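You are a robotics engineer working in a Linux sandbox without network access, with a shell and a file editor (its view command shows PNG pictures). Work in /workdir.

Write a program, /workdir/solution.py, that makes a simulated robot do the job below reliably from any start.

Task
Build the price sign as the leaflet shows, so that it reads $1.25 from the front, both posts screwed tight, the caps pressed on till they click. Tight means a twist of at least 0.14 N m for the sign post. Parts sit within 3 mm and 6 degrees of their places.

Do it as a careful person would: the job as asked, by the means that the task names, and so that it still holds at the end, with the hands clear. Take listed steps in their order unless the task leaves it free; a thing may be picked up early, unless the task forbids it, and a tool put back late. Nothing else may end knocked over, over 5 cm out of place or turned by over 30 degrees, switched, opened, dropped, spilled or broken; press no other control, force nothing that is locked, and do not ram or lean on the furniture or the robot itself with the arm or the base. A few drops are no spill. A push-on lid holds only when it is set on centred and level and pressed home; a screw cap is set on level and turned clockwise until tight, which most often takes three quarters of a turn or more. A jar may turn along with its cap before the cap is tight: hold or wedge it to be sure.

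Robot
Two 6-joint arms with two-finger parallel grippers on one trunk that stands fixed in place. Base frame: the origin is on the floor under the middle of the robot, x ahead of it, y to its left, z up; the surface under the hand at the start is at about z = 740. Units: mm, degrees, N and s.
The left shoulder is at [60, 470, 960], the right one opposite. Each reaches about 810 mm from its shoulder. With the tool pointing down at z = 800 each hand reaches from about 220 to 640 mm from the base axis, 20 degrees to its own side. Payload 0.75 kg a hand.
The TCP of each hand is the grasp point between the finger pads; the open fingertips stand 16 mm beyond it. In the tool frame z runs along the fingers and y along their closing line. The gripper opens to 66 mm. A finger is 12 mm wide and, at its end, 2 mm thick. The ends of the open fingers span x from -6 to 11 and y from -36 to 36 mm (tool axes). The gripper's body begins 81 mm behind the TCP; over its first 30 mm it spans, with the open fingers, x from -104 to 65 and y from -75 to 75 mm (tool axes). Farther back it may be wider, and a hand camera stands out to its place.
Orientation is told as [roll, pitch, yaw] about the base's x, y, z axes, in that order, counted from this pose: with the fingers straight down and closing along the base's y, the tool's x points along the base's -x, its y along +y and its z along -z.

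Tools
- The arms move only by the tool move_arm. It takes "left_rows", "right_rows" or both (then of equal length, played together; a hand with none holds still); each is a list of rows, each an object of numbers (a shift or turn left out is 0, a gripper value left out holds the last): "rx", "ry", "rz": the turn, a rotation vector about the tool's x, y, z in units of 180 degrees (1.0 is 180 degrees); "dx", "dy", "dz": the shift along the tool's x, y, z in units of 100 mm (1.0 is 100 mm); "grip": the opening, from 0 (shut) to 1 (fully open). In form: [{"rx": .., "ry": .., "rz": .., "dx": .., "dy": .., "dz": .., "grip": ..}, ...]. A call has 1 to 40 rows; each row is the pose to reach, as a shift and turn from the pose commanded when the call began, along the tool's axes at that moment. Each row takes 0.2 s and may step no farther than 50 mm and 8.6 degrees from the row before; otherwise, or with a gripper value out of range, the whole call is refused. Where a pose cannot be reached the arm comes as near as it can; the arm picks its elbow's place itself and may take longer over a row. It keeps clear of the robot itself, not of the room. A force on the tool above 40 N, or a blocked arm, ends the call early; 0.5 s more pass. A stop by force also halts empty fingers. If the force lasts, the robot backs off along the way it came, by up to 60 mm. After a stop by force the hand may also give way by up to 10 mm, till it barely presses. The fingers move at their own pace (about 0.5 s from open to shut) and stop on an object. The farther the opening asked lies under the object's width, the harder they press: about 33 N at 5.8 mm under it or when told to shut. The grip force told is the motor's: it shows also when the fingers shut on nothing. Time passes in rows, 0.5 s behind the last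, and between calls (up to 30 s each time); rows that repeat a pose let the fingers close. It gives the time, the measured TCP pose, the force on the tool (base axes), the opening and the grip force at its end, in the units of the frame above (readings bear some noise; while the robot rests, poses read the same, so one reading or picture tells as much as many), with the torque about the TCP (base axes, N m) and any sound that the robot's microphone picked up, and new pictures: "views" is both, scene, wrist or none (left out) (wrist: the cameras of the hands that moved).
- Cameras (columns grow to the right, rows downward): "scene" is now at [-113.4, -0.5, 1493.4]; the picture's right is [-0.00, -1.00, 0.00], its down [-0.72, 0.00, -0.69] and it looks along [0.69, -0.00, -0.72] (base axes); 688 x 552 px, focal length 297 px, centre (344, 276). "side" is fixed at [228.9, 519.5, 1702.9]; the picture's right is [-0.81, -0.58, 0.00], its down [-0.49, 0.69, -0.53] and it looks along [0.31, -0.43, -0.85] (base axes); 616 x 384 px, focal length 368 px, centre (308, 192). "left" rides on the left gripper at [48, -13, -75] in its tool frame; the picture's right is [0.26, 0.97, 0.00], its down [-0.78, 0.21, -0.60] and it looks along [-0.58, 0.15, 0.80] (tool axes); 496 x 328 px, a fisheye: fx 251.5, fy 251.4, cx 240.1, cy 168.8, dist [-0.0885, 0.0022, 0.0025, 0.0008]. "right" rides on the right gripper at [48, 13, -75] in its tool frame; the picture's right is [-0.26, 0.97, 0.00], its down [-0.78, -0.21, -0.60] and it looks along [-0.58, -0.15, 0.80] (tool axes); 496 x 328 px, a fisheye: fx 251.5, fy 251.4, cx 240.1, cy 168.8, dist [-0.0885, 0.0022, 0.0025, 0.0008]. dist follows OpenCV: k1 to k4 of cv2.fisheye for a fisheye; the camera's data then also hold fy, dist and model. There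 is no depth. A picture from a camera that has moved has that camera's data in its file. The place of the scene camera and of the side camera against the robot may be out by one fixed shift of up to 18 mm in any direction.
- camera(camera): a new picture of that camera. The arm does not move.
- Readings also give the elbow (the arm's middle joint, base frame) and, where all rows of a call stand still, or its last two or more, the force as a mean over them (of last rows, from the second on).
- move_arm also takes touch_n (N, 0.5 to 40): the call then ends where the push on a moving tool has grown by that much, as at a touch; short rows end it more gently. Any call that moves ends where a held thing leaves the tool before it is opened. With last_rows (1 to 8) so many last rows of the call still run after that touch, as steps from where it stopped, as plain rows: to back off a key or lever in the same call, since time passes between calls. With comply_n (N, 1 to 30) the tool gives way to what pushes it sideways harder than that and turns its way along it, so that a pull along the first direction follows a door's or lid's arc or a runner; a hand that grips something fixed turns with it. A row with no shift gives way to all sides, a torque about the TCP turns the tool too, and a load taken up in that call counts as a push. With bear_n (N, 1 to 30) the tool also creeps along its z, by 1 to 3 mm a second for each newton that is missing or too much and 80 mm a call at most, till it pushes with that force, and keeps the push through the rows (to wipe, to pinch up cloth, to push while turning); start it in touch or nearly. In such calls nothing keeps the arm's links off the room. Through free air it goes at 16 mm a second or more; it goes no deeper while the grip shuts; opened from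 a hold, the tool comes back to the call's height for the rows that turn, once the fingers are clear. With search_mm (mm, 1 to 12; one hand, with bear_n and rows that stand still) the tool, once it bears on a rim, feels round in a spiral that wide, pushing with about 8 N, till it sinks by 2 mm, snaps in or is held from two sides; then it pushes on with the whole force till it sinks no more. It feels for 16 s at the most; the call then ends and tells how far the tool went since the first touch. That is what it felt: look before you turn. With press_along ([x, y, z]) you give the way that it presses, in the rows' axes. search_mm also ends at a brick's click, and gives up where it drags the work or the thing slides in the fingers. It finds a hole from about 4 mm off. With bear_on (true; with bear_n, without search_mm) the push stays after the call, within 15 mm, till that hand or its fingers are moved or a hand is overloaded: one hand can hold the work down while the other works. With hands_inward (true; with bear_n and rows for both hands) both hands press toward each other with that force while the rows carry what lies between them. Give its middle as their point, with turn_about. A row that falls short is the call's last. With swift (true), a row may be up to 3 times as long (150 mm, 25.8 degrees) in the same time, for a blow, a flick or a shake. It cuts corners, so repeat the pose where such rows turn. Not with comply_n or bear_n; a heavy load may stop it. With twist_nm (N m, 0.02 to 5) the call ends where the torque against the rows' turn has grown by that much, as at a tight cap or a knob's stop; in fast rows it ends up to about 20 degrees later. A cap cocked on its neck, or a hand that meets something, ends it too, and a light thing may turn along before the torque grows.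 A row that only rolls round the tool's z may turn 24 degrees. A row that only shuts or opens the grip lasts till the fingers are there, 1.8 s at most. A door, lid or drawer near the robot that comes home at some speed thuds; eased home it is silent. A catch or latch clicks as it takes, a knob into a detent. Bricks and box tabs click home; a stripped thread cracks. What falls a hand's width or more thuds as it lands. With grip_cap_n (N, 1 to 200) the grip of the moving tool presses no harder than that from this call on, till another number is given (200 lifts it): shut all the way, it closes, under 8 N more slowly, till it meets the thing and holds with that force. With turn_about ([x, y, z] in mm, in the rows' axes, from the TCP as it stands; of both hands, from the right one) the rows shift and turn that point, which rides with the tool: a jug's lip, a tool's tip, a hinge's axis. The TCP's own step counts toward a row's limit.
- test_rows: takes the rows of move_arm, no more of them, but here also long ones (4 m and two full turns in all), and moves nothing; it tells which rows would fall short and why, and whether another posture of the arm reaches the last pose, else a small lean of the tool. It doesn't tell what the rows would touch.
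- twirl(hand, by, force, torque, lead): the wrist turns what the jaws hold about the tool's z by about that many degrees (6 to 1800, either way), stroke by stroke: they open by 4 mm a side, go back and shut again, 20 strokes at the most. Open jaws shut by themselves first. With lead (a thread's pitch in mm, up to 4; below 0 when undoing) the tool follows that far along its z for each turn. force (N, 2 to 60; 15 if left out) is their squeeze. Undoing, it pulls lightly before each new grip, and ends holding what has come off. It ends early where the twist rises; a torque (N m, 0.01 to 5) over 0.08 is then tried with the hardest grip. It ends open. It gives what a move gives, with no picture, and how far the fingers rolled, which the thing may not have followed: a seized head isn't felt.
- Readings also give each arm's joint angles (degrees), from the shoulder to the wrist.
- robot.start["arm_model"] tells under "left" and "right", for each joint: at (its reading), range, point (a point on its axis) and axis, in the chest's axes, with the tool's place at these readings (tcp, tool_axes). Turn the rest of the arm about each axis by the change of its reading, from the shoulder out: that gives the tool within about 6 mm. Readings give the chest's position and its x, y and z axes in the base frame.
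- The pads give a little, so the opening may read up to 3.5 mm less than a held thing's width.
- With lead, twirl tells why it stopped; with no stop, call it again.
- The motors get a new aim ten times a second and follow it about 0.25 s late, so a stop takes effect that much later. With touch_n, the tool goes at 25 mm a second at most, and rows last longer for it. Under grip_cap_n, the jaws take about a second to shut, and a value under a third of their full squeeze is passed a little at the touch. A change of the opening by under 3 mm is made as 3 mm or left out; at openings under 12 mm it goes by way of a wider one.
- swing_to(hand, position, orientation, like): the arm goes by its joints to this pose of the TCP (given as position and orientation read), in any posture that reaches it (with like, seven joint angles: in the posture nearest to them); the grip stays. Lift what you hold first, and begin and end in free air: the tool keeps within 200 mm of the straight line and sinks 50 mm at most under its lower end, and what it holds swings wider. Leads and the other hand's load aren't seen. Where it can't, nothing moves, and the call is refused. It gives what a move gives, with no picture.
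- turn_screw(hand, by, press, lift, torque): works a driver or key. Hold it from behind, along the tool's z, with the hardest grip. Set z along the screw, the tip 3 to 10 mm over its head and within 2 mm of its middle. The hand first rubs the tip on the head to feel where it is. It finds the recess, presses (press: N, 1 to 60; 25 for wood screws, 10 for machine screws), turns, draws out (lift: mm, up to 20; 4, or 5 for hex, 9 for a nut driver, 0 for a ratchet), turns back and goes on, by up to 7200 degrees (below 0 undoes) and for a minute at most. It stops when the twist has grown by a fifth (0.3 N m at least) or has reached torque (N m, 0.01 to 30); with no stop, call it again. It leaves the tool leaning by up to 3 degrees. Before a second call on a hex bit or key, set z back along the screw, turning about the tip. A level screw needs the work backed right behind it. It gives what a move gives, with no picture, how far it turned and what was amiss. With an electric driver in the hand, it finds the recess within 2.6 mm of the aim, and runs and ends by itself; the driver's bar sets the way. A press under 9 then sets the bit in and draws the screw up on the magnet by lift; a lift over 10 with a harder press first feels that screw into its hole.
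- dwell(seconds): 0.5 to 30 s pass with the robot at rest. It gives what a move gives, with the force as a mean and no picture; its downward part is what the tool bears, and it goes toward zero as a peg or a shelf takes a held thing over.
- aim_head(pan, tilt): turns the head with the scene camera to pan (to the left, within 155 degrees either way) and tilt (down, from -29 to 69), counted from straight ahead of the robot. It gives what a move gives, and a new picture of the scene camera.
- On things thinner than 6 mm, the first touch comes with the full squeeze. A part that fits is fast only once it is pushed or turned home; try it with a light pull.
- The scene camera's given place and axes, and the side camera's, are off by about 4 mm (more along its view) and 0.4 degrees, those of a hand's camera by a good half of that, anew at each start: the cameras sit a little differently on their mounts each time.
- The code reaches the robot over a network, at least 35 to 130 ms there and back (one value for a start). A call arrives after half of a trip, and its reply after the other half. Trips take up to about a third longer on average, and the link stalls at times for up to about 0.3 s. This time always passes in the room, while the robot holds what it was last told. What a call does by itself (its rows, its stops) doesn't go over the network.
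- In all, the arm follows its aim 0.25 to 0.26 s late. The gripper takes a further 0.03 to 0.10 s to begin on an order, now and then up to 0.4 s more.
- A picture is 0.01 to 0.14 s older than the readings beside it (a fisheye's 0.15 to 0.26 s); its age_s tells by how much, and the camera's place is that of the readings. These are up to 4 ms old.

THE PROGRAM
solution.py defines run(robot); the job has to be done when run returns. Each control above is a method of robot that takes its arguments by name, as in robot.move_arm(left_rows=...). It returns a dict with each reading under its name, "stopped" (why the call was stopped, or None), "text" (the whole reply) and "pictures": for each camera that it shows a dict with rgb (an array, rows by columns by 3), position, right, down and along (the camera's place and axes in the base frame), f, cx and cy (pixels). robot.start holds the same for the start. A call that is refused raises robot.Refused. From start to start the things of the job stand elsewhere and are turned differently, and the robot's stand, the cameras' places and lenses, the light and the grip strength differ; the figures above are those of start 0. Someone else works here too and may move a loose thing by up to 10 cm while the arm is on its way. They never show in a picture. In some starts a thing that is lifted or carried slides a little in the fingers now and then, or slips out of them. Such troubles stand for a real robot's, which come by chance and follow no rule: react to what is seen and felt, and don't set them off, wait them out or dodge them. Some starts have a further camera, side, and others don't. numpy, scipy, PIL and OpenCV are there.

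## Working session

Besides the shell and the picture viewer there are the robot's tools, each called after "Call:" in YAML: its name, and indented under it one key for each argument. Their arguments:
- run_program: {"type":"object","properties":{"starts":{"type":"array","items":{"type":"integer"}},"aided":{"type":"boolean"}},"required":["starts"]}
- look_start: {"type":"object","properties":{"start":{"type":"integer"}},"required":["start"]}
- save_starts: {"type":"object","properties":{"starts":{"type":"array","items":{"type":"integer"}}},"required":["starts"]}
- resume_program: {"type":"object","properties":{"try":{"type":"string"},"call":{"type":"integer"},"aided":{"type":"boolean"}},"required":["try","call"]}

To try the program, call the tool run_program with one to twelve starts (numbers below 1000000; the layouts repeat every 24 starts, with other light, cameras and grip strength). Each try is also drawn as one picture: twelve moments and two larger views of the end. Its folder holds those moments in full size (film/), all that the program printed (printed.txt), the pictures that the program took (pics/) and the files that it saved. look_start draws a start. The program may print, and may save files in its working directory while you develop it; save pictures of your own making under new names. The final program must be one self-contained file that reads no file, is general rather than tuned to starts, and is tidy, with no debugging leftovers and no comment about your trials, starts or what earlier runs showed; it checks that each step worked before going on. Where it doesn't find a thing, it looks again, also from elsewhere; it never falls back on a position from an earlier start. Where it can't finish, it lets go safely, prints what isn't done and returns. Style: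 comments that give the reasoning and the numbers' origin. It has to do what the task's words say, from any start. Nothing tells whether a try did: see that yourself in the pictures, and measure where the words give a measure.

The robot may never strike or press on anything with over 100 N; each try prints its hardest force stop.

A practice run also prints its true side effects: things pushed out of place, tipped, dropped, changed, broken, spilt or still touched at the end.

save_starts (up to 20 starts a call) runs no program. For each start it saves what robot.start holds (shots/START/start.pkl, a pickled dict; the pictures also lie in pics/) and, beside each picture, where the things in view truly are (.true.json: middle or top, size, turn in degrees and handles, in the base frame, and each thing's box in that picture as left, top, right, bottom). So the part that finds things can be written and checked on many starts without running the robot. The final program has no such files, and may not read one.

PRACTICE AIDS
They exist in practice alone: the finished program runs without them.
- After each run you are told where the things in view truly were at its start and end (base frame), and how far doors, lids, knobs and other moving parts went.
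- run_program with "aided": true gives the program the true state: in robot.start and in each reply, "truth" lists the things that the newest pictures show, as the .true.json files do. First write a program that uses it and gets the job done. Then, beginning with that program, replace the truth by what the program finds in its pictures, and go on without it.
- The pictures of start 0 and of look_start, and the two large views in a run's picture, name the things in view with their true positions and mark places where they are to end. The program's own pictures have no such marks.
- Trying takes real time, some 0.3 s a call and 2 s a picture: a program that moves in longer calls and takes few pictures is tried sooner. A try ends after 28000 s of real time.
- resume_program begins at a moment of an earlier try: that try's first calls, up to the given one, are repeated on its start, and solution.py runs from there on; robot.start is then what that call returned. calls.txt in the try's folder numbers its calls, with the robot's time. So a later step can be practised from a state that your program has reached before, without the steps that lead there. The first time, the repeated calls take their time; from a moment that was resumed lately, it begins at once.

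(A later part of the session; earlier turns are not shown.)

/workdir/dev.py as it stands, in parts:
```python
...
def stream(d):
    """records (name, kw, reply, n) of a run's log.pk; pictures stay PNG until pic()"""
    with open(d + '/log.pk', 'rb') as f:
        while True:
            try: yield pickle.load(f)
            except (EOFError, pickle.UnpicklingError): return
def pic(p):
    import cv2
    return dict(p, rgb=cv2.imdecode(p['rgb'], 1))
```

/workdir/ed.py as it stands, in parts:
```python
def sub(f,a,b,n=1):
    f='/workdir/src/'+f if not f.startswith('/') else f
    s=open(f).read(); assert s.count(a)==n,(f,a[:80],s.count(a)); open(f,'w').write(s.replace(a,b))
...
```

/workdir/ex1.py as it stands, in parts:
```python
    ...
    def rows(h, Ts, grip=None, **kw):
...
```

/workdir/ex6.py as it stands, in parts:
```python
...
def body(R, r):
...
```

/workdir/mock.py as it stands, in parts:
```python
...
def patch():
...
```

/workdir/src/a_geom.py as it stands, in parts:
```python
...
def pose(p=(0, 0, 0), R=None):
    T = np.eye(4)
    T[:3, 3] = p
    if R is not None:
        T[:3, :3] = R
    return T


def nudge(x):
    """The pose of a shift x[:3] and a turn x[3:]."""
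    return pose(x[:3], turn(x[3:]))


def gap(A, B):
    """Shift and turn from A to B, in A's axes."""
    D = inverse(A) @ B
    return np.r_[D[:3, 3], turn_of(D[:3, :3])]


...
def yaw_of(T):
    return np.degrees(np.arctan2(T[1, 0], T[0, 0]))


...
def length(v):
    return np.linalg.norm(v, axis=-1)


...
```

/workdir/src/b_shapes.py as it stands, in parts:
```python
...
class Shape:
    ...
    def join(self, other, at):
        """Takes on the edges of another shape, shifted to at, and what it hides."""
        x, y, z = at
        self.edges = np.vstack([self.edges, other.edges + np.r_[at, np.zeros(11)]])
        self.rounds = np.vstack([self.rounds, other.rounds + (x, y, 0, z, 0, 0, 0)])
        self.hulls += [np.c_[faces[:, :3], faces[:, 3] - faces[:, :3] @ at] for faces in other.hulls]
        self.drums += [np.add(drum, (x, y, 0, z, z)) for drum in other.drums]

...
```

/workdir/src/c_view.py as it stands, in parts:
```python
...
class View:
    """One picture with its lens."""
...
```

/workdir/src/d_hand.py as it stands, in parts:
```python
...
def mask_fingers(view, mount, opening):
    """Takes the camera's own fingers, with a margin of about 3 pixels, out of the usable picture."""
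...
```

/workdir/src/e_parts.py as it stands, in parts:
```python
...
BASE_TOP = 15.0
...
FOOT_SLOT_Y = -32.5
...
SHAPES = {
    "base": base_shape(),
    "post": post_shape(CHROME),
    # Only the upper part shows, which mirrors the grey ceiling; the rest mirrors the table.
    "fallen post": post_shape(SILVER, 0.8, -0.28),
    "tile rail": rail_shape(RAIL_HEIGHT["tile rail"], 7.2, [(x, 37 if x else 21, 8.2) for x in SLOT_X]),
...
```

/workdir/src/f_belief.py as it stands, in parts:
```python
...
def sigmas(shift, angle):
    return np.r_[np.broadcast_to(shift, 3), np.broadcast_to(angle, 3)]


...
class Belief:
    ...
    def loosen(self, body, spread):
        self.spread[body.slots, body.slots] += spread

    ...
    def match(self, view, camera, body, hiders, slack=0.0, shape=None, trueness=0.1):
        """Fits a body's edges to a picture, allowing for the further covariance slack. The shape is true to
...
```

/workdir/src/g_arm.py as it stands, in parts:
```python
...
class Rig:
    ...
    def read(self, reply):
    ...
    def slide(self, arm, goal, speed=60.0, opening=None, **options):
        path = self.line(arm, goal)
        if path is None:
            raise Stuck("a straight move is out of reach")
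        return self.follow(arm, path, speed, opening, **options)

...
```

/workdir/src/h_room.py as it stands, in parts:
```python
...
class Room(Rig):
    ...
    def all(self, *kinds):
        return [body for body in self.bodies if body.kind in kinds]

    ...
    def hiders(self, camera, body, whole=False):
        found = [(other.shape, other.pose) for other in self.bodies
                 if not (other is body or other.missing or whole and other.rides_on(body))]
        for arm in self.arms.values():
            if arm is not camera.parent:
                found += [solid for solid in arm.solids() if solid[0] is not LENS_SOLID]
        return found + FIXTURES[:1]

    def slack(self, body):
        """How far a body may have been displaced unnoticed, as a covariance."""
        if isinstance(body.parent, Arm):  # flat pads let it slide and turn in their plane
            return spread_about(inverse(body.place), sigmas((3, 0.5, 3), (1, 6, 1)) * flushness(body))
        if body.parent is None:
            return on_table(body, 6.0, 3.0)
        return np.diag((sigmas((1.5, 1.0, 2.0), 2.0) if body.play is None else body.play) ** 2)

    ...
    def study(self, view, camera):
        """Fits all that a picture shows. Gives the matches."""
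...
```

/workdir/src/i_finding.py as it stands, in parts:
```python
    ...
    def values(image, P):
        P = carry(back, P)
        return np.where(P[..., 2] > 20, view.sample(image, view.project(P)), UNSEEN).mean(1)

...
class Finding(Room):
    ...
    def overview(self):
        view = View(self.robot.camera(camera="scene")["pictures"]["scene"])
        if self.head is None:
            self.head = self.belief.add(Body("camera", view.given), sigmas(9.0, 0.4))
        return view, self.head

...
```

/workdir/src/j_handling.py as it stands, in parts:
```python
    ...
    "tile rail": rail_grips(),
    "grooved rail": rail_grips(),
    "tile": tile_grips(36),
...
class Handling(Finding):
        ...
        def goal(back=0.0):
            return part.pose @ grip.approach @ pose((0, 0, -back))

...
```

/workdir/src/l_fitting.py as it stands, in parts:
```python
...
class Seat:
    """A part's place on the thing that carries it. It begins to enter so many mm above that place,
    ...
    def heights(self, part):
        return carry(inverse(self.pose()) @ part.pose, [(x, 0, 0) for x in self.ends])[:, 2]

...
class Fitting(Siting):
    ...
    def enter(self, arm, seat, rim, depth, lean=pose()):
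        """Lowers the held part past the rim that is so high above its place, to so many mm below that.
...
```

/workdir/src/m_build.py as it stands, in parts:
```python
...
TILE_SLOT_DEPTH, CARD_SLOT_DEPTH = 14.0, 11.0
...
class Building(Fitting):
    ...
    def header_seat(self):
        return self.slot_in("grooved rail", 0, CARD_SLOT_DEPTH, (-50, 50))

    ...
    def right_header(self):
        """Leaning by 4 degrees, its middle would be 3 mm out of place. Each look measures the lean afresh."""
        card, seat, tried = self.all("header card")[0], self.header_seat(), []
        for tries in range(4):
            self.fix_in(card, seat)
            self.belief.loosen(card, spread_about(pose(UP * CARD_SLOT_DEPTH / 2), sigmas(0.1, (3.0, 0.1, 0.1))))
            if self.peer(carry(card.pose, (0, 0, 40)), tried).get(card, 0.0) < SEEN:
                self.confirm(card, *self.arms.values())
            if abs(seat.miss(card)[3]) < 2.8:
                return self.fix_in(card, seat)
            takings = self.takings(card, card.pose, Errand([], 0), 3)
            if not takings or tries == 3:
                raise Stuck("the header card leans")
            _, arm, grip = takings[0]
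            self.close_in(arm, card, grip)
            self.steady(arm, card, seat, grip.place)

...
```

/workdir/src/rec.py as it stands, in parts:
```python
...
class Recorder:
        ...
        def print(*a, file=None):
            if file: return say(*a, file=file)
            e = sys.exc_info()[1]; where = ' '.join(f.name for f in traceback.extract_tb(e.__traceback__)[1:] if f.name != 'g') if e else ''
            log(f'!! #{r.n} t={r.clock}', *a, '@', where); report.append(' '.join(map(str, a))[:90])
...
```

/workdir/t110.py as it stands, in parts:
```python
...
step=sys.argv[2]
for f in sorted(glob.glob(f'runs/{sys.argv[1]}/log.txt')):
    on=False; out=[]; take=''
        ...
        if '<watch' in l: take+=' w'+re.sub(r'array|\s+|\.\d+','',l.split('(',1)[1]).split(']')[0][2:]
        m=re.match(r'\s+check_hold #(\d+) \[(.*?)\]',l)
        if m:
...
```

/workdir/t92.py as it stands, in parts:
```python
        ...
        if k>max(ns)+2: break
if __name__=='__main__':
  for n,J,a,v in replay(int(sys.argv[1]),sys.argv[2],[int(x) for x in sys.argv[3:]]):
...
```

```bash
cd /workdir && cat src/c_view.py | sed -n 55,193p; grep -n "header" -A8 src/e_parts.py | head -60; cat jb.py
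```

```text
            return unit(np.concatenate([d, np.ones_like(d[..., :1])], -1))
        angles = np.linspace(0, 1.5, 600)
        angle = np.interp(length(d), self._bent(angles), angles)[..., None]
        return np.concatenate([unit(d) * np.sin(angle), np.cos(angle)], -1)

    def sees(self, pixels):
        u, v = np.round(pixels).astype(int).T
        inside = (u >= 0) & (u < self.width) & (v >= 0) & (v < self.height)
        return inside & self.usable[np.clip(v, 0, self.height - 1), np.clip(u, 0, self.width - 1)]

    def sample(self, image, pixels):
        pixels = pixels.astype(np.float32)
        return cv2.remap(image, pixels[..., 0], pixels[..., 1], cv2.INTER_LINEAR, borderMode=cv2.BORDER_REPLICATE)


class Outline:
    """The edge samples of one shape as a view should show them, and the edges found across each."""

    def __init__(self, view, shape, place, hiders=(), spacing=3.0):
        """place and the hiders' places are poses in the camera's frame."""
        self.view = view
        found = shape.seen_from(inverse(place)[:3, 3])
        P = carry(place, found[:, :3])
        pixels = view.project(P)
        keep = (P[:, 2] > 5) & view.sees(pixels)
        for other, where in ((shape, place), *hiders):
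            back = inverse(where)
            keep[keep] = ~other.hides(back[:3, 3], carry(back, P[keep]), -0.25 if other is shape else 0.4)
        along = view.project(P + found[:, 3:6] @ place[:3, :3].T * 0.1) - pixels
        keep &= length(along) * 10 * length(P) / view.f[0] > 0.2  # an edge seen end-on has no direction
        # One sample to a cell, as close neighbours tell the same.
        index = np.flatnonzero(keep)
        index = index[np.argsort(found[index, 10], kind="stable")]
        cells = np.floor(pixels[index] / spacing).astype(int)
        index = index[np.unique(cells[:, 0] * 4096 + cells[:, 1], return_index=True)[1]]
        found, P, self.pixels, along = found[index], P[index], pixels[index], unit(along[index])
        normal = np.c_[along[:, 1], -along[:, 0]]
        outward = view.project(P + found[:, 6:9] @ place[:3, :3].T * 0.1) - self.pixels
        self.normal = normal * np.where(np.sum(normal * outward, 1) < 0, -1, 1)[:, None]
        self.points, self.stuff, self.kind = found[:, :3], found[:, 9].astype(int), found[:, 10].astype(int)
        # Pixels along the normal for each mm and degree that the shape moves in its own axes.
        slope = np.stack([np.sum((view.project(P + axis * 0.1) - self.pixels) * self.normal, 1) * 10
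                          for axis in place[:3, :3].T], 1)
        self.slope = np.c_[slope, np.radians(np.cross(self.points, slope))]

    def search(self, reach):
        """For each sample the four likeliest edges within reach pixels: offsets and weights."""
        n, view = len(self.pixels), self.view
        self.offsets, self.weights = np.zeros((n, 4)), np.zeros((n, 4))
        if not n:
            return self
        steps = np.arange(-reach - 3.5, reach + 3.6, 0.5)
        line = self.pixels[:, None] + steps[None, :, None] * self.normal[:, None]
        side = (self.normal[:, ::-1] * (1, -1))[:, None]
        light = sum(view.sample(view.light, line + k * side) for k in (-1.2, 0, 1.2)) / 3
        # A fallen post shades off into its own shadow, so only its hue has an edge.
        light = np.where(self.stuff[:, None, None] == SILVER, 255 ** GAMMA * unit(light), light)

        def at(values, by):
            """The values so many pixels outward of each place that is tried for the edge."""
            return values[:, 6 + round(2 * by):len(steps) - 6 + round(2 * by)]

        before, middle, after = (length(at(light, by + 0.5) - at(light, by - 0.5)) for by in (-0.5, 0, 0.5))
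        colour = light ** (1 / GAMMA)
        contrast = length(at(colour, 0.5) - at(colour, -0.5)) / np.sqrt(3)
        curve = np.minimum(before - 2 * middle + after, -1e-6)
        offsets = steps[6:-6] + np.clip((before - after) / (4 * curve), -0.25, 0.25)
        weights = ramp(contrast / np.sqrt((at(colour, -1.5) + at(colour, 1.5)).mean(2) / 2 + 25), 0.12, 0.7)
        weights *= (middle >= before) & (middle > after) & view.sees(at(line, 0).reshape(-1, 2)).reshape(n, -1)
        # A bright background washes the colour out of a rim, so the stuff may show only farther in.
        trait = traits(colour)
        weights *= np.maximum(self._agreement(at(trait, -1.5), at(trait, 1.5)),
                              self._agreement(at(trait, -3), at(trait, 1.5)) * 0.6 * (self.kind == 0)[:, None])
        best = np.argsort(-weights, axis=1)[:, :4]
        self.offsets, self.weights = np.take_along_axis(offsets, best, 1), np.take_along_axis(weights, best, 1)
        return self

    def found(self):
        """The share of the samples that lie on an edge. Creases, which the light may hide, count less;
        a long thing that fits but for its ends lies elsewhere."""
        counts = np.where(self.kind == 0, 1.0, 0.2)
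        hit = ramp((self.weights * (np.abs(self.offsets) < 1.0)).max(1), 0.05, 0.25)
        share, ends = hit @ counts / max(counts.sum(), 1.0), counts * (unit(self.slope[:, :3])[:, 0] ** 2 > 0.4)
        return float(min(share, hit @ ends / ends.sum() + 0.25) if ends.sum() > 8 else share)

    def _agreement(self, inside, outside):
        """How well the traits on both sides of an edge suit the sample's stuff and kind."""
        stuff, kind = self.stuff[:, None], self.kind[:, None]
        own_in, own_out = (np.take_along_axis(t, stuff[..., None], 2)[..., 0] for t in (inside, outside))
        # Per stuff: the trait's value from which it is that stuff, and its drop at a clear outline.
        start = np.array([0.0, 0.25, 0.06, -5.0, 4.0, -9.0, -1.75, -0.25])[stuff]
        width = np.array([0.12, 0.15, 0.08, 0.35, 0.4, 1.0, 0.12, 0.12])[stuff]
        drop = np.array([0.12, 0.15, 0.1, 0.25, 0.2, 1.0, 0.1, 0.07])[stuff]
        is_in, is_out = ramp(own_in, start, start + width), ramp(own_out, start, start + width)
        outline = np.where(stuff == CHROME, 0.7, is_in * (0.15 + 0.85 * ramp(own_in - own_out, 0.2 * drop, drop)))
        crease = 0.5 * is_in * is_out
        hole = is_in * ramp(outside[..., DARK] - inside[..., DARK], 0.05, 0.25)
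        return np.choose(kind, [outline, crease, hole])


CLUTTER = 0.08  # the weight of "no edge of mine is here"
EDGE_NOISE = 0.9  # pixels; about twice an edge's scatter, as neighbouring samples err alike


def edge_likelihood(offsets, weights, moved, sigma):
    return weights * np.exp(-0.5 * ((offsets - moved[..., None]) / sigma) ** 2)


def settle(slope, offsets, weights, mean, spread, start, sigmas, noise):
    """Expectation-maximisation: the step x, drawn from (mean, spread), that puts the samples on edges.
    Gives x, its covariance and a score."""
    x, prior = start, np.linalg.inv(spread)
    for sigma in sigmas:
        like = edge_likelihood(offsets, weights, slope @ x, sigma)
        share = like / (CLUTTER + like.sum(1, keepdims=True)) / max(noise, sigma) ** 2
        firmness = prior + (slope * share.sum(1)[:, None]).T @ slope
        x = np.linalg.solve(firmness, prior @ mean + slope.T @ (share * offsets).sum(1))
    like = edge_likelihood(offsets, weights, slope @ x, sigmas[-1])
    # Neighbouring samples are not independent, so the evidence is counted at a third.
    score = np.log1p(like.sum(1) / CLUTTER).sum() / 3 - 0.5 * (x - mean) @ prior @ (x - mean)
    return x, np.linalg.inv(firmness), score


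def best_start(slope, offsets, weights, mean, spread, noise, tries=2500):
    """The best of many random steps from the prior, each of the most promising ones settled first."""
    rng = np.random.default_rng(0)
    steps = rng.standard_normal((tries, len(spread))) * rng.uniform(0.3, 1.3, (tries, 1))
    root = np.linalg.cholesky(spread)
    steps[0] = np.linalg.solve(root, -mean)
    penalty = 0.5 * np.sum(steps ** 2, 1)
    steps = mean + steps @ root.T
    few = rng.permutation(len(slope))[:160]
    like = edge_likelihood(offsets[few], weights[few], steps @ slope[few].T, 2.5).sum(2)
    scores = np.log1p(like / CLUTTER).sum(1) / 3 - penalty
    results = [settle(slope, offsets, weights, mean, spread, steps[i], (3, 2.5, 2, 1.5, 1.2, 1, 0.8, 0.8), noise)
               for i in {0, *np.argsort(-scores)[:12]}]
    return max(results, key=lambda result: result[2])[0]


18:            "stand": [("header card", (0, 22, 4.5)), ("foot card", (0, -22, 4.5))]}
19-
20-
21-def base_shape():
22-    """Only the edges of its top: the glossy sides mirror the table and merge with their shadow."""
23-    corners = np.array([(1, 1, 1), (-1, 1, 1), (-1, -1, 1), (1, -1, 1)]) * (131.7, 47.2, BASE_TOP - 0.4)  # less the rounding
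24-    shape = Shape().solid(np.vstack([corners, corners * (1, 1, 0)]))
25-    for a, b in zip(corners, np.roll(corners, -1, 0)):
26-        out = 0.01 * unit(np.cross(b - a, UP))
--
88:    "header card": card_shape(mirrored([(95, 11)] + [(x, 81 - 14 * (x / 95) ** 2) for x in (95, 76, 57, 38, 19, 0)]),
89-                              (-50, 50), 31.5, 11, RED),
90-    "foot card": card_shape(mirrored([(42.2, 11), (45, 13.8), (45, 42.2), (42.2, 45)]), (0,), 41, 11, WHITE),
91-    "rack": Shape().box((-110, -17.7, 0), (110, 17.7, 17.2), SLATE).box((-110, 47.3, 0), (110, 82.7, 49), SLATE),
92-    "stand": Shape().box((-85.4, -37, 0), (85.4, 37, 14.7), SLATE),
93-}
94-
95-
# helper: load the Job as it was before the study of picture n
from dev import *; exec(source()); import io
def job_at(run,start,n):
    for name,kw,r,k in stream(f'/workdir/runs/{run:03d}_start{start}'):
        if name=='note' and kw=='before' and r[0]>=n:
            class U(pickle.Unpickler):
                def persistent_load(self,k): return globals()[k[1]] if k[0]=='g' else SHAPES[k[1]] if k[0]=='s' else None if k[0]=='r' else []
            return U(io.BytesIO(zlib.decompress(r[2]))).load()
```

```bash
cd /workdir && cat > t111.py <<'E'
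# per-picture estimate of the header against its seat, in the last look of its entry
from jb import *
import glob,re
def looks(f):
    on=False; ls=[]; last=None
    for l in open(f):
        if l.startswith('=='): on='the header card' in l
        if not on: continue
        m=re.match(r'\s+look #(\d+) (\w)',l)
        if m: ls.append(int(m[1]))
        m=re.match(r'\s+check_hold #(\d+) \[(.*?)\]',l)
        if m: last=(ls[-2:],m[2])
    return last
def replay(d,ns):
    pics={}
    for name,kw,r,k in stream(d):
        if name=='camera' and k in ns: pics[k]=r['pictures']
        if name=='note' and kw=='before' and r[0] in ns: yield r[0],r[1],r[2],pics[r[0]][r[1]]
        if k>max(ns)+2: break
if __name__=='__main__':
    out={}
    for f in sorted(glob.glob('runs/02[234]_*/log.txt')):
        l=looks(f)
        if l: out[f.split('/')[1]]=(l[1],list(replay('/workdir/'+f[:-8],l[0])))
    pickle.dump(out,open('/tmp/head.pk','wb')); print(len(out))
E
OMP_NUM_THREADS=1 python t111.py
cat > t112.py <<'E'
from jb import *
def load(blob):
    class U(pickle.Unpickler):
        def persistent_load(self,k): return globals()[k[1]] if k[0]=='g' else SHAPES[k[1]] if k[0]=='s' else None if k[0]=='r' else []
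    return U(io.BytesIO(zlib.decompress(blob))).load()
def fit(J,v,cam,b,slack,**k):
    m=J.belief.match(v,cam,b,J.hiders(cam,b,'shape' in k),slack,**k)
    return m, b.pose@nudge(m.moved) if m else None
if __name__=='__main__':
  for d,(miss,ls) in pickle.load(open('/tmp/head.pk','rb')).items():
    s=d.replace('start','')+' '+' '.join(miss.split()[:3])
    for n,h,blob,p in ls:
        J=load(blob); a=J.arms[h]; v=View(pic(p)); mask_fingers(v,a.camera.place,a.opening)
        card,rail=J.all('header card')[0],J.all('grooved rail')[0]; seat=J.header_seat()
        own=a.held is card
        mc,pc=fit(J,v,a.camera,card,np.diag(sigmas((1,1.5,1),0.6)**2))
        mr,pr=fit(J,v,a.camera,rail,np.diag(sigmas((1,1.5,1),0.3)**2))
        s+=' | '+('own' if own else 'obs')
        for m in (mc,mr): s+=' %.2f/%d d(%.1f %.1f %.1f) sd%.2f'%(m.share,len(m.outline.pixels),*( (m.moved[:3]*( (1,1,1) if m is mc or abs(yaw_of(rail.place))<90 else (-1,-1,1)))),np.sqrt(m.after[1,1])) if m else ' none'
        if mc and mr: s+=' => y %.1f z %.1f'%tuple(gap(pr@seat.place,pc)[1:3])
    print(s)
E
OMP_NUM_THREADS=1 python t112.py
```

```text
33
022_84 -0.74 1.57 6.07 | own 0.98/35 d(-1.3 0.3 -0.0) sd0.57 0.96/55 d(0.0 0.5 -0.1) sd0.17 => y 1.6 z 5.7 | obs 0.85/132 d(1.7 1.4 -0.1) sd0.45 0.80/217 d(-0.6 0.2 0.5) sd0.41 => y 2.7 z 5.1
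022_85 -0.57 0.40 3.95 | own 0.89/31 d(0.9 0.1 -0.1) sd0.83 0.94/52 d(0.2 -0.2 0.2) sd0.18 => y 0.9 z 3.2 | obs 0.92/124 d(-0.3 -0.7 0.2) sd0.45 0.83/217 d(0.1 -0.2 -0.7) sd0.39 => y 0.1 z 4.8
022_86 -0.86 1.98 6.69 | own 0.91/30 d(1.4 0.4 -0.8) sd0.83 0.99/36 d(-0.0 0.3 0.2) sd0.16 => y 2.5 z 4.3 | obs 0.91/134 d(-0.6 -0.4 1.2) sd0.43 0.67/216 d(-0.3 1.1 -0.0) sd0.42 => y 0.8 z 7.0
022_87 -0.70 2.21 3.62 | own 1.00/45 d(-1.2 -0.3 -2.4) sd0.79 1.00/37 d(0.0 1.0 0.0) sd0.22 => y 1.3 z 1.8 | obs 0.91/130 d(-1.2 0.2 -0.2) sd0.27 0.77/251 d(-0.4 0.7 0.6) sd0.37 => y 1.8 z 3.3
022_88 -0.76 -1.23 5.38 | own 1.00/47 d(-3.0 -0.3 -1.7) sd0.81 0.78/57 d(-0.3 -1.1 -0.1) sd0.27 => y -0.5 z 2.9 | obs 0.54/126 d(4.2 0.3 1.3) sd0.41 0.80/221 d(-0.1 -1.1 -0.0) sd0.42 => y -0.1 z 5.2
022_89 -0.53 0.92 3.76 | own 0.97/35 d(-0.6 0.0 -0.1) sd0.81 0.49/51 d(-0.2 -1.5 0.0) sd0.18 => y 2.1 z 3.2 | obs 0.91/124 d(1.4 -0.7 0.7) sd0.46 0.83/225 d(0.1 0.5 -0.5) sd0.37 => y 0.1 z 4.4
022_91 -0.76 0.98 4.53 | own 1.00/43 d(-2.0 -0.1 -2.1) sd0.82 0.84/51 d(-0.3 0.2 -0.2) sd0.28 => y 0.5 z 2.6 | obs 0.62/124 d(0.7 0.2 1.2) sd0.37 0.78/226 d(-0.0 -0.5 0.4) sd0.43 => y 1.5 z 4.2
022_92 -0.62 -0.19 3.78 | own 0.98/45 d(-2.1 -0.2 -2.7) sd0.79 0.83/52 d(-0.2 -1.4 -0.1) sd0.21 => y 0.4 z 1.2 | obs 0.92/125 d(0.7 -0.2 1.0) sd0.24 0.72/254 d(-0.0 -0.0 -0.8) sd0.32 => y -0.2 z 4.4
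022_93 -0.49 1.57 4.55 | own 0.94/33 d(0.2 0.5 -1.1) sd0.64 0.84/51 d(-0.0 -0.5 0.0) sd0.18 => y 2.6 z 3.1 | obs 0.87/127 d(0.4 -0.4 1.0) sd0.37 0.80/217 d(0.0 0.8 0.0) sd0.40 => y 0.6 z 5.0
022_94 0.04 -0.48 5.68 | own 1.00/49 d(-3.0 -0.1 -2.2) sd0.82 0.70/53 d(-0.1 -2.1 0.1) sd0.29 => y 0.9 z 3.3 | obs 0.95/134 d(1.8 0.4 1.1) sd0.36 0.78/225 d(0.0 -1.0 0.1) sd0.43 => y 0.6 z 5.3
022_95 -0.53 0.51 3.67 | own 1.00/32 d(0.1 -0.0 -0.3) sd0.55 0.98/54 d(-0.0 -0.1 -0.6) sd0.18 => y 0.7 z 3.6 | obs 0.92/132 d(0.1 -0.2 0.6) sd0.36 0.83/220 d(0.0 -0.2 -0.4) sd0.39 => y 0.6 z 4.1
023_108 0.14 0.20 4.84 | own 1.00/47 d(-2.5 -0.2 -2.5) sd0.81 0.92/50 d(-0.1 0.0 -0.1) sd0.28 => y -0.0 z 2.2 | obs 0.64/124 d(1.2 0.0 1.9) sd0.37 0.67/226 d(0.3 -1.2 1.5) sd0.58 => y 1.4 z 3.7
023_109 -1.18 1.40 2.92 | own 1.00/48 d(-1.4 -0.1 -2.0) sd0.81 0.92/43 d(-0.1 1.2 -0.1) sd0.25 => y 1.0 z 1.2 | obs 0.63/118 d(-1.3 -0.4 1.0) sd0.35 0.86/220 d(-0.3 0.0 1.0) sd0.44 => y 1.3 z 2.3
023_110 -1.04 -0.03 2.93 | own 1.00/45 d(-2.1 -0.2 -1.9) sd0.81 0.81/54 d(-0.2 -0.4 -0.1) sd0.26 => y 0.2 z 1.0 | obs 0.72/115 d(1.3 -0.3 1.1) sd0.40 0.81/217 d(0.3 -0.6 0.5) sd0.44 => y 0.3 z 2.6
023_111 -0.56 1.83 1.88 | own 1.00/47 d(-1.4 -0.3 -2.4) sd0.80 0.95/37 d(0.0 1.6 -0.0) sd0.21 => y 0.7 z -0.1 | obs 0.93/128 d(-1.4 -0.3 -0.3) sd0.35 0.83/241 d(-0.3 -0.3 1.0) sd0.34 => y 1.9 z 1.2
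023_114 0.00 0.53 3.31 | own 1.00/47 d(-1.9 -0.3 -2.9) sd0.80 0.83/58 d(-0.1 0.1 -0.1) sd0.14 => y -0.0 z 0.4 | obs 0.90/134 d(0.3 0.2 0.8) sd0.30 0.78/244 d(-0.0 -0.3 0.2) sd0.34 => y 0.9 z 3.1
023_115 -1.54 1.62 5.90 | own 0.99/48 d(-1.7 -0.1 -2.2) sd0.81 0.80/55 d(-0.2 0.9 -0.1) sd0.25 => y 0.9 z 4.3 | obs 0.72/123 d(-1.2 -0.3 0.9) sd0.36 0.79/222 d(-0.4 -0.2 0.9) sd0.45 => y 1.6 z 5.4
023_116 -0.44 -0.09 3.08 | own 1.00/45 d(-1.9 -0.3 -2.7) sd0.80 0.83/52 d(-0.1 -0.3 -0.0) sd0.21 => y -0.5 z 0.7 | obs 0.92/139 d(1.2 0.6 0.9) sd0.32 0.81/251 d(0.1 -0.5 0.1) sd0.31 => y 0.8 z 2.8
023_117 -1.52 1.45 3.15 | own 1.00/48 d(-1.7 -0.2 -2.2) sd0.82 0.93/42 d(0.1 1.0 -0.0) sd0.26 => y 0.6 z 1.1 | obs 0.70/120 d(-0.9 -0.8 1.3) sd0.39 0.84/221 d(-0.2 -0.1 0.7) sd0.45 => y 0.9 z 3.1
023_118 0.05 0.98 4.00 | own 0.96/30 d(0.1 -0.0 -0.2) sd0.83 0.97/50 d(-0.1 -0.4 -0.2) sd0.18 => y 1.5 z 3.6 | obs 0.92/129 d(0.5 -0.8 0.4) sd0.36 0.82/215 d(-0.1 -0.0 -0.3) sd0.38 => y 0.5 z 4.4
023_119 -0.36 1.37 2.17 | own 0.98/32 d(2.9 -0.3 -0.6) sd0.81 0.96/41 d(-0.1 -0.7 0.0) sd0.18 => y 0.9 z 1.6 | obs 0.95/136 d(-6.2 1.9 1.1) sd0.55 0.79/180 d(-0.2 0.0 -0.6) sd0.57 => y 2.5 z 2.4
024_120 -1.07 2.61 4.83 | own 0.99/30 d(-0.3 0.7 -1.1) sd0.55 0.70/49 d(-0.2 -0.2 0.3) sd0.19 => y 3.6 z 3.1 | obs 0.89/127 d(2.1 -0.4 1.2) sd0.39 0.83/223 d(-0.8 0.8 0.1) sd0.40 => y 1.5 z 5.2
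024_121 0.19 0.01 5.16 | own 1.00/43 d(-1.9 -0.2 -2.6) sd0.79 0.95/49 d(-0.0 -0.5 0.0) sd0.21 => y 0.1 z 2.1 | obs 0.91/134 d(1.2 0.1 1.5) sd0.31 0.75/258 d(0.0 -0.8 0.2) sd0.33 => y 0.9 z 4.8
024_122 0.78 -0.00 3.86 | own 1.00/47 d(-2.5 -0.1 -1.9) sd0.80 0.92/52 d(-0.3 -0.5 -0.2) sd0.28 => y 0.2 z 2.0 | obs 0.95/126 d(1.6 -0.1 1.1) sd0.35 0.79/223 d(0.1 0.1 -0.3) sd0.44 => y -0.1 z 4.1
024_123 -1.15 2.59 5.20 | own 0.95/30 d(-0.6 0.5 -0.5) sd0.60 0.82/47 d(-0.1 0.4 -0.0) sd0.18 => y 2.9 z 4.6 | obs 0.91/132 d(1.4 0.1 0.6) sd0.37 0.80/217 d(-0.8 0.6 0.7) sd0.36 => y 2.1 z 5.1
024_124 -0.69 0.97 4.68 | own 1.00/34 d(0.4 -0.1 -0.4) sd0.50 0.76/56 d(0.2 0.3 0.0) sd0.19 => y 0.8 z 4.4 | obs 0.88/125 d(0.6 0.2 0.0) sd0.40 0.88/215 d(-0.2 -0.3 -0.1) sd0.39 => y 1.4 z 4.4
024_125 0.50 -0.12 4.49 | own 1.00/44 d(-1.8 -0.0 -1.9) sd0.82 0.79/54 d(-0.3 -1.0 -0.1) sd0.27 => y 0.3 z 2.7 | obs 0.92/130 d(-0.2 0.2 0.7) sd0.33 0.76/226 d(0.3 -0.0 -0.3) sd0.43 => y 0.2 z 4.7
024_126 1.17 2.72 6.37 | own 0.98/35 d(0.0 -0.0 -0.1) sd0.82 0.70/53 d(0.1 0.2 0.0) sd0.18 => y 2.8 z 6.1 | obs 0.95/151 d(0.8 0.5 0.4) sd0.48 0.72/193 d(0.1 -0.0 -0.2) sd0.60 => y 3.0 z 6.7
024_127 -0.73 1.59 3.31 | own 1.00/43 d(-1.4 -0.3 -2.5) sd0.79 0.97/39 d(-0.0 1.0 -0.0) sd0.21 => y 1.0 z 1.2 | obs 0.94/128 d(-0.3 0.0 0.7) sd0.28 0.80/249 d(-0.6 -0.5 1.1) sd0.34 => y 2.1 z 2.5
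024_128 -0.86 0.83 3.64 | own 1.00/40 d(-1.7 -0.1 -1.8) sd0.80 0.87/43 d(0.0 0.4 -0.0) sd0.28 => y 0.2 z 1.9 | obs 0.86/124 d(0.0 -0.3 1.0) sd0.37 0.83/216 d(0.0 -0.8 0.8) sd0.45 => y 1.3 z 3.0
024_129 -0.30 0.29 2.53 | own 1.00/46 d(-1.8 -0.2 -2.1) sd0.82 0.72/64 d(0.1 1.0 -0.0) sd0.26 => y -1.1 z 0.1 | obs 0.91/126 d(0.7 0.3 1.0) sd0.47 0.72/224 d(0.3 0.1 -0.1) sd0.47 => y 0.4 z 2.6
024_130 -0.33 0.12 5.61 | own 0.88/33 d(1.5 0.1 -0.5) sd0.83 0.97/43 d(0.0 -0.7 0.6) sd0.16 => y 1.1 z 3.9 | obs 0.90/127 d(-1.9 -0.4 0.6) sd0.45 0.76/220 d(-0.0 0.9 -1.2) sd0.41 => y -0.9 z 6.8
024_131 0.25 0.39 4.08 | own 0.89/32 d(1.6 0.1 -1.0) sd0.84 0.99/40 d(-0.0 -0.4 -0.1) sd0.17 => y 0.6 z 2.6 | obs 0.87/120 d(-1.5 -0.2 1.2) sd0.45 0.83/213 d(0.2 0.6 -0.4) sd0.42 => y -0.3 z 4.7
```

```bash
cd /workdir && sed -n 1,150p src/g_arm.py; sed -n 66,95p src/e_parts.py; grep -n "def look" -A22 src/i_finding.py; grep -n "def sigmas" -A4 src/*.py;  grep -n "def spread_about" -A6 src/*.py
```

```text
# ---------------------------------------------------------------------------
# The arms: where they truly are, and how to bring them somewhere.
# ---------------------------------------------------------------------------

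# How far an arm is off its readings, from fitting pictures in many postures: joint offsets, their
# change with the angle (sine, cosine), the gears' play, the arm's foot, and the tool's seat.
PLAY = np.array([0.04, 0.04, 0.04, 0.22, 0.08, 0.26])
ARM_SIGMAS = np.r_[0.7, 0.7, 0.8, 1.5, 1.4, 1.6, np.full(12, 0.2), PLAY, sigmas(4.5, 0.2), sigmas(0.5, 0.2)]
# A moving joint trails its command by this many degrees (friction).
FRICTION = np.array([0.13, 0.80, 0.40, 0.10, 0.20, 0.16])
# Degrees that each joint gives for a N m, from pulling at a heavy thing.
SOFTNESS = np.array([0.8, 0.25, 0.27, 2.0, 1.3, 6.0])
# The joints' ranges, less a reserve; the elbow and the wrist are kept off their straight postures.
LOWEST = np.array([-150.0, -95.0, 26.0, -168.0, 18.0, -168.0])
HIGHEST = np.array([150.0, 67.0, 168.0, 168.0, 120.0, 168.0])


class Stuck(Exception):
    """A step did not work; the caller looks again and retries."""


def sag(hand, q):
    """What the command must differ from q to bear the arm's weight; fitted to moves in free air."""
    J = jacobian(hand, q)
    down = -forward(hand, q)[2, :3]
    levers = down @ (J[:3] + np.radians(np.cross(J[3:].T, -110 * UP)).T) * 57.3  # of the hand's middle, mm
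    return np.array([0, -0.004, -0.0015, -0.012, -0.007, 0]) * levers + (0, 0.77, 0, 0, 0, 0)


def give(hand, q, force):
    """What the command must differ from q for the tool to push with a force (base axes)."""
    return SOFTNESS * ((force @ forward(hand, q)[:3, :3]) @ jacobian(hand, q)[:3]) * 0.0573


class Arm:
    def __init__(self, hand):
        self.hand = hand
        self.errors = np.zeros(len(ARM_SIGMAS))
        self.q = self.command = self.opening = self.slots = self.camera = None
        self.lags = np.array([-FRICTION, FRICTION])  # the command's lead going down and up, learnt as it moves
        self.held = self.hold = None  # the part in the fingers and the grip on it

    def friction(self):
        return (self.lags[1] - self.lags[0]) / 2

    def leading(self, q, lead=0.0):
        """The command that holds a posture with so many degrees of friction or strain taken up."""
        return forward(self.hand, q + sag(self.hand, q) + self.lags.mean(0) + lead)

    def bent(self, q):
        e, a = self.errors, np.radians(q)
        return q + e[:6] + e[6:12] * np.sin(a) + e[12:18] * np.cos(a) + e[18:24]

    def pose_at(self, q):
        foot = pose(SHOULDER[self.hand])
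        return (foot @ nudge(self.errors[24:30]) @ inverse(foot) @ forward(self.hand, self.bent(q))
                @ nudge(self.errors[30:]))

    def refresh(self):
        self.pose = self.pose_at(self.q)

    def slope(self, size):
        J, a = jacobian(self.hand, self.bent(self.q)), np.radians(self.q)
        rows = np.zeros((6, size))
        rows[:, self.slots] = np.c_[J, J * np.sin(a), J * np.cos(a), J,
                                    transfer(shifted(self.pose, -SHOULDER[self.hand])), np.eye(6)]
        return rows

    def correct(self, step):
        self.errors = self.errors + step
        self.refresh()

    def aim(self, T, rounds=2):
        """The joint readings at which the tool is truly at T, or None if that is out of reach."""
        read = T
        for _ in range(rounds):
            q = joints(self.hand, read)
            if q is None:
                return None
            read = read @ inverse(self.pose_at(q)) @ T
        return joints(self.hand, read)

    def solids(self, q=None, opening=None, tool=None):
        q = self.q if q is None else q
        upper, fore, _ = links(self.hand, q)
        tool, opening = self.pose_at(q) if tool is None else tool, self.opening if opening is None else opening
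        return hand_solids(self.hand, tool, opening) + [(FOREARM_SOLID, fore), (UPPER_ARM_SOLID, upper)]


def reserve(q):
    """Degrees left to the nearest joint limit; below 0 if the posture is not to be used."""
    return -99.0 if q is None else float(np.minimum(q - LOWEST, HIGHEST - q).min())


def row_of(start, T):
    return dict(zip(("dx", "dy", "dz", "rx", "ry", "rz"), (gap(start, T) / sigmas(100.0, 180.0)).tolist()))


class Rig:
    """The robot's controls, with the arms' state kept up to date."""

    def __init__(self, robot):
        self.robot, self.belief, self.clicks = robot, Belief(), 0
        self.arms = {hand: Arm(hand) for hand in HANDS}
        self.left, self.right = self.arms.values()
        for arm in self.arms.values():
            self.belief.add(arm, ARM_SIGMAS)
            arm.camera = self.belief.add(Body("camera", MOUNT[arm.hand], arm), sigmas((1.6, 1.3, 2.8), 0.25))
        self.read(robot.start)

    def other(self, arm):
        return self.arms[OTHER[arm.hand]]

    def read(self, reply):
        self.reply = reply
        heard = [line for line in reply.get("text", "").split("\n") if line.startswith("heard")]
        self.clicks += any("snap" in line or "click" in line for line in heard)
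        for arm in self.arms.values():
            q = joints(arm.hand, read_pose(reply, arm.hand))
            told = np.delete(reply[arm.hand + "_joint angles"], 2)
            if q is None or np.abs(q - told).max() > 3:
                q = told
            if arm.q is not None:
                # A joint that has moved may have crossed its play.
                kept = np.exp(-np.maximum(np.abs(q - arm.q) - 0.1, 0) / 1.0)
                slots = slice(arm.slots.start + 18, arm.slots.start + 24)
                self.belief.rewrite(slots, np.eye(len(self.belief.spread))[slots] * kept[:, None],
                                    PLAY * np.sqrt(1 - kept ** 2))
                arm.errors[18:24] *= kept
                # What the model of the errors leaves out grows with the way that the joints go.
                index = arm.slots.start + np.arange(6)
                self.belief.spread[index, index] += 0.012 ** 2 * np.minimum(np.abs(q - arm.q), 60)
            arm.q, arm.opening = q, reply[arm.hand + "_grip_width"]
            arm.refresh()
        return reply

    def call(self, name, **arguments):
        return self.read(getattr(self.robot, name)(**arguments))

    def swing(self, arm, q):
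        """A move by the joints through free air; after it the commanded pose is known."""
        arm.command = T = arm.leading(q)
        self.call("swing_to", hand=arm.hand, position=T[:3, 3].tolist(), like=np.insert(q, 2, 0).tolist(),
                  orientation=Rotation.from_matrix(T[:3, :3] @ DOWN).as_euler("xyz", degrees=True).tolist())

    def play(self, arm, commands, opening=None, **options):
        """Sends commanded poses as rows. Gives why the call stopped, or None."""
        for first in range(0, len(commands), 40):
            part = commands[first:first + 40]
            rows = [row_of(arm.command, T) for T in part]
    shape = Shape().solid([(x, y, z) for x, z in top for y in (-2, 2)])
    for x in tabs:
        left, right = x - tab_wide / 2, x + tab_wide / 2
        outline += [(left, tab_high), (left, 0), (right, 0), (right, tab_high)]
        shape.block((left, right), (-2, 2), (0, tab_high))
    return shape.plate(outline, 4, stuff)


def mirrored(half):
    return list(half) + [(-x, z) for x, z in half[::-1] if x]


SHAPES = {
    "base": base_shape(),
    "post": post_shape(CHROME),
    # Only the upper part shows, which mirrors the grey ceiling; the rest mirrors the table.
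    "fallen post": post_shape(SILVER, 0.8, -0.28),
    "tile rail": rail_shape(RAIL_HEIGHT["tile rail"], 7.2, [(x, 37 if x else 21, 8.2) for x in SLOT_X]),
    "grooved rail": rail_shape(RAIL_HEIGHT["grooved rail"], 4.65, [(x, 31, 6.0) for x in (-49, 49)]),
    "tile": tile_shape(36),
    "point tile": tile_shape(20),
    "cap": cap_shape(),
    "header card": card_shape(mirrored([(95, 11)] + [(x, 81 - 14 * (x / 95) ** 2) for x in (95, 76, 57, 38, 19, 0)]),
                              (-50, 50), 31.5, 11, RED),
    "foot card": card_shape(mirrored([(42.2, 11), (45, 13.8), (45, 42.2), (42.2, 45)]), (0,), 41, 11, WHITE),
    "rack": Shape().box((-110, -17.7, 0), (110, 17.7, 17.2), SLATE).box((-110, 47.3, 0), (110, 82.7, 49), SLATE),
    "stand": Shape().box((-85.4, -37, 0), (85.4, 37, 14.7), SLATE),
}


298:    def look(self, *arms):
299-        self.call("dwell", seconds=0.5)  # the pictures are a quarter of a second old
300-        self.views = [(self.picture(arm), arm.camera) for arm in arms]
301-        return self.review(self.views)
302-
303-    def search_all(self, views):
304-        for kind in LOOKS:
305-            # What stands in a lost thing would pass for a loose part of its kind, and the red card for a cap.
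306-            alike = self.all(kind, "header card") if kind == "cap" else self.all(kind)
307-            for body in self.all(kind):
308-                if body.lost and not any(other.missing and other.parent is not None for other in alike):
309-                    any(self.search(body, *view) for view in views)
310-
311-    def peer(self, point, tried, yaws=range(-120, 121, 30)):
312-        """Looks down on a point between a hand's fingers, from a place that is not among those tried for it."""
313-        options = []
314-        for arm, yaw, ahead in itertools.product(self.arms.values(), yaws, (140, 70, 200)):
315-            at = point[:2] - ahead * rot_z(yaw)[:2, 0]
316-            for height in (STATION_HEIGHT, STATION_HEIGHT + 60):
317-                q = arm.aim(pose((*at, height), tool_axes(yaw)), 1)
318-                new = min([length(at - old) for aim, old in tried if length(aim - point) < 60] + [160])
319-                if reserve(q) > 5 and new > 60:
320-                    cost = (np.abs(q - arm.q).max() / 90 + abs(ahead - 140) / 100 + (height - STATION_HEIGHT) / 50
src/f_belief.py:13:def sigmas(shift, angle):
src/f_belief.py-14-    return np.r_[np.broadcast_to(shift, 3), np.broadcast_to(angle, 3)]
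src/f_belief.py-15-
src/f_belief.py-16-
src/f_belief.py-17-def spread_about(frame, sigma):
src/f_belief.py:17:def spread_about(frame, sigma):
src/f_belief.py-18-    """The covariance, in a body's axes, of shifts and turns of so many mm and degrees about a frame in it."""
src/f_belief.py-19-    A = transfer(inverse(frame))
src/f_belief.py-20-    return A @ np.diag(np.square(sigma)) @ A.T
src/f_belief.py-21-
src/f_belief.py-22-
src/f_belief.py-23-# A fit of a body to a picture: the share of its outline that lies on edges, how many pixels were searched,
```

```bash
cd /workdir && cat > t113.py <<'E'
# extracts the events from the taking of a part to the end of its entry: python t113.py 'runs' 'step' out
from jb import *
import glob,re
def span(f,step):
    on=False; first=last=None; checks={}; took=False
    for l in open(f):
        if l.startswith('=='): on=step in l
        if not on: continue
        if '<clasp' in l: took=True; first=None
        m=re.match(r'\s+look #(\d+) (\w)',l)
        if m and took and first is None: first=int(m[1])
        m=re.match(r'\s+check_hold #(\d+) \[(.*?)\]',l)
        if m: last=int(m[1]); checks[last]=[float(x) for x in m[2].split()]
    return first,last,checks
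out={}
for f in sorted(glob.glob(f'runs/{sys.argv[1]}/log.txt')):
    first,last,checks=span(f,sys.argv[2])
    if not last or not first or first>last: continue
    ev=[]; blob=None; pics={}
    for name,kw,r,k in stream('/workdir/'+f[:-8]):
        if k<first-3: continue
        if k>last: break
        if name=='camera': pics[k]=r['pictures']
        elif name=='note':
            if kw=='before' and r[0]>=first:
                blob=blob or r[2]; ev.append(('study',r[0],r[1],pics[r[0]][r[1]]))
        elif blob: ev.append((name,k,r))
    out[f.split('/')[1].replace('start','')]=(blob,ev,checks)
pickle.dump(out,open(sys.argv[3],'wb')); print(len(out))
E
OMP_NUM_THREADS=1 python t113.py '02[234]_*' 'the header card' /tmp/headseq.pk &
OMP_NUM_THREADS=1 python t113.py '02[234]_*' 'the foot card' /tmp/footseq.pk; wait
cat > t114.py <<'E'
# replays entries: python t114.py file.pk part/of [patch.py]
from t112 import *
import jb
g=jb.__dict__
if len(sys.argv)>3: exec(open(sys.argv[3]).read(),g)
part,of=map(int,sys.argv[2].split('/')); rows=[]
for i,(d,(blob,ev,checks)) in enumerate(pickle.load(open(sys.argv[1],'rb')).items()):
    if i%of!=part: continue
    J=load(blob); arm=[a for a in J.arms.values() if a.held][0]; card=arm.held
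    seat=J.header_seat() if 'header' in card.kind else Seat(J.base,(0,FOOT_SLOT_Y,BASE_TOP-CARD_SLOT_DEPTH),CARD_SLOT_DEPTH)
    s=[]
    for e in ev:
        if e[0]=='study':
            a=J.arms[e[2]]; v=View(pic(e[3])); mask_fingers(v,a.camera.place,a.opening); J.study(v,a.camera)
            if e[1] in checks:
                m=seat.miss(card)
                if checks[e[1]][2]<12: s.append('(%.1f %.1f %.1f)'%tuple(m[:3])); rows.append((d,e[1]==max(checks),checks[e[1]][:3],m[:3]))
        else:
            J.read(e[2])
            if e[0]=='dwell': J.belief.loosen(card,J.slack(card)/9)
    print(d,' '.join(s),flush=True)
pickle.dump(rows,open('/tmp/rows%d.pk'%part,'wb'))
E
cat > t115.sh <<'E'
export OMP_NUM_THREADS=1
python t114.py $1 0/2 $2 > /tmp/o0.txt & python t114.py $1 1/2 $2 > /tmp/o1.txt; wait
python - <<'P'
import pickle, numpy as np
np.set_printoptions(precision=2,suppress=True)
r=sum((pickle.load(open('/tmp/rows%d.pk'%i,'rb')) for i in (0,1)),[])
for name,sel in (('in ',True),('rim',False)):
    for k,t in ((2,'log'),(3,'new')):
        a=np.array([x[k] for x in r if x[1]==sel]); print(name,t,len(a),'mean',a.mean(0),'sd',a.std(0),'min',a.min(0),'max',a.max(0))
P
E
time bash t115.sh /tmp/headseq.pk
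```

```text
33
33
in  log 33 mean [-0.46  0.89  4.23] sd [0.6  0.95 1.2 ] min [-1.54 -1.23  1.88] max [1.17 2.72 6.69]
in  new 33 mean [-0.47  0.9   4.23] sd [0.62 0.96 1.2 ] min [-1.56 -1.23  1.87] max [1.16 2.74 6.7 ]
rim log 18 mean [ 1.04 -0.79  9.42] sd [0.99 1.46 0.66] min [-1.07 -3.31  8.01] max [ 2.62  2.78 10.64]
rim new 18 mean [ 1.01 -0.8   9.46] sd [0.96 1.46 0.67] min [-1.04 -3.37  8.07] max [ 2.6   2.75 10.76]
real	1m39.160s
user	3m10.316s
sys	0m2.003s
```

```bash
cd /workdir && cat > /tmp/p1.py <<'E'
_match=Belief.match
def match(self, view, camera, body, hiders, slack=0.0, shape=None, trueness=0.1):
    if body.parent is camera.parent and body.kind.endswith('card'):
        trueness=np.array(TRU)
    return _match(self,view,camera,body,hiders,slack,shape,trueness)
Belief.match=match
TRU=(3,0.1,3)
_sig=sigmas
def sigmas(shift,angle):
    if isinstance(shift,np.ndarray) and tuple(shift)==TRU: return _sig(shift,(0.08,2.0,0.08))
    return _sig(shift,angle)
E
time bash t115.sh /tmp/headseq.pk /tmp/p1.py; cat /tmp/o0.txt /tmp/o1.txt | sort
```

```text
in  log 33 mean [-0.46  0.89  4.23] sd [0.6  0.95 1.2 ] min [-1.54 -1.23  1.88] max [1.17 2.72 6.69]
in  new 33 mean [-0.55  0.8   4.29] sd [0.93 0.97 1.16] min [-4.62 -1.5   1.97] max [1.13 2.75 6.76]
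rim log 18 mean [ 1.04 -0.79  9.42] sd [0.99 1.46 0.66] min [-1.07 -3.31  8.01] max [ 2.62  2.78 10.64]
rim new 18 mean [ 1.1  -0.91  9.57] sd [1.   1.51 0.78] min [-1.13 -3.51  8.12] max [ 2.66  2.73 11.63]
022_84 (2.4 -1.0 9.5) (-0.8 1.4 6.1)
022_85 (-0.6 0.2 4.0)
022_86 (2.7 -1.1 8.2) (-0.9 1.9 6.8)
022_87 (1.1 -1.0 9.3) (-0.7 2.4 3.6)
022_88 (1.9 -3.5 11.6) (1.9 2.3 10.8) (-4.6 -1.5 4.3)
022_89 (-0.4 0.8 3.8)
022_91 (-0.8 0.9 4.7)
022_92 (-0.6 -0.2 3.9)
022_93 (-0.3 1.5 4.6)
022_94 (0.1 -0.7 5.9)
022_95 (-0.5 0.8 3.6)
023_108 (0.3 -0.0 5.1)
023_109 (0.5 -1.4 9.7) (-1.2 1.3 3.0)
023_110 (-0.9 -0.4 3.2)
023_111 (1.0 -1.8 9.8) (-0.6 1.8 2.0)
023_114 (0.0 0.7 3.4)
023_115 (0.9 -2.2 9.7) (-1.4 1.2 6.2)
023_116 (-0.4 -0.1 3.1)
023_117 (0.6 -2.0 9.5) (-1.4 1.0 3.4)
023_118 (0.1 0.8 4.0)
023_119 (1.6 -1.0 9.7) (-1.1 2.7 8.1) (-0.2 1.3 2.5)
024_120 (1.7 -2.7 10.0) (-1.0 2.3 4.9)
024_121 (0.2 0.1 5.2)
024_122 (0.8 -0.1 4.0)
024_123 (1.5 -0.7 9.8) (-1.0 2.5 5.1)
024_124 (-0.8 1.0 4.7)
024_125 (0.5 -0.2 4.6)
024_126 (0.5 -0.9 9.8) (0.5 0.3 9.4) (-0.9 -0.8 9.3) (2.3 0.2 8.8) (1.1 2.7 6.4)
024_127 (0.9 -1.8 9.2) (-0.7 1.6 3.4)
024_128 (-0.8 0.6 3.9)
024_129 (-0.2 0.1 2.8)
024_130 (-0.5 0.1 5.6)
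024_131 (0.2 0.4 4.1)
real	1m40.439s
user	3m12.250s
sys	0m2.183s
```

```bash
cd /workdir && cat > e200.py <<'E'
from ed import sub, cut
sub('l_fitting','''    def enter(self, arm, seat, rim, depth, lean=pose()):
        """Lowers the held part past the rim that is so high above its place, to so many mm below that.
        The arm is so soft that a miss presses with a few newtons only."""
''','''    def enter(self, arm, seat, rim, depth, lean=pose(), deeper=0.0):
        """Lowers the held part past the rim that is so high above its place, to so many mm below that.
        The arm is so soft that a miss presses with a few newtons only. From above, a part that stands before the
        mouth looks much like one that is a little way in; with deeper, it has to prove it by going on so far."""
''')
sub('l_fitting','''                if seat.heights(part).max() < rim - depth / 2 and length(miss[:2]) < 3.5:
                    return
''','''                if seat.heights(part).max() < rim - depth / 2 and length(miss[:2]) < 3.5:
                    if depth >= deeper:
                        return
                    depth = deeper
                    self.slide(arm, goal(-depth), 25, free=False)
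                    continue
''')
E
cat ed.py
```

```text
def sub(f,a,b,n=1):
    f='/workdir/src/'+f if not f.startswith('/') else f
    s=open(f).read(); assert s.count(a)==n,(f,a[:80],s.count(a)); open(f,'w').write(s.replace(a,b))
def cut(f,a,b,new):
    "replaces from the start of a up to (not including) b"
    f='/workdir/src/'+f; s=open(f).read(); assert s.count(a)==1,(f,a,s.count(a)); i=s.index(a); j=s.index(b,i+1) if b else len(s); open(f,'w').write(s[:i]+new+s[j:])
```

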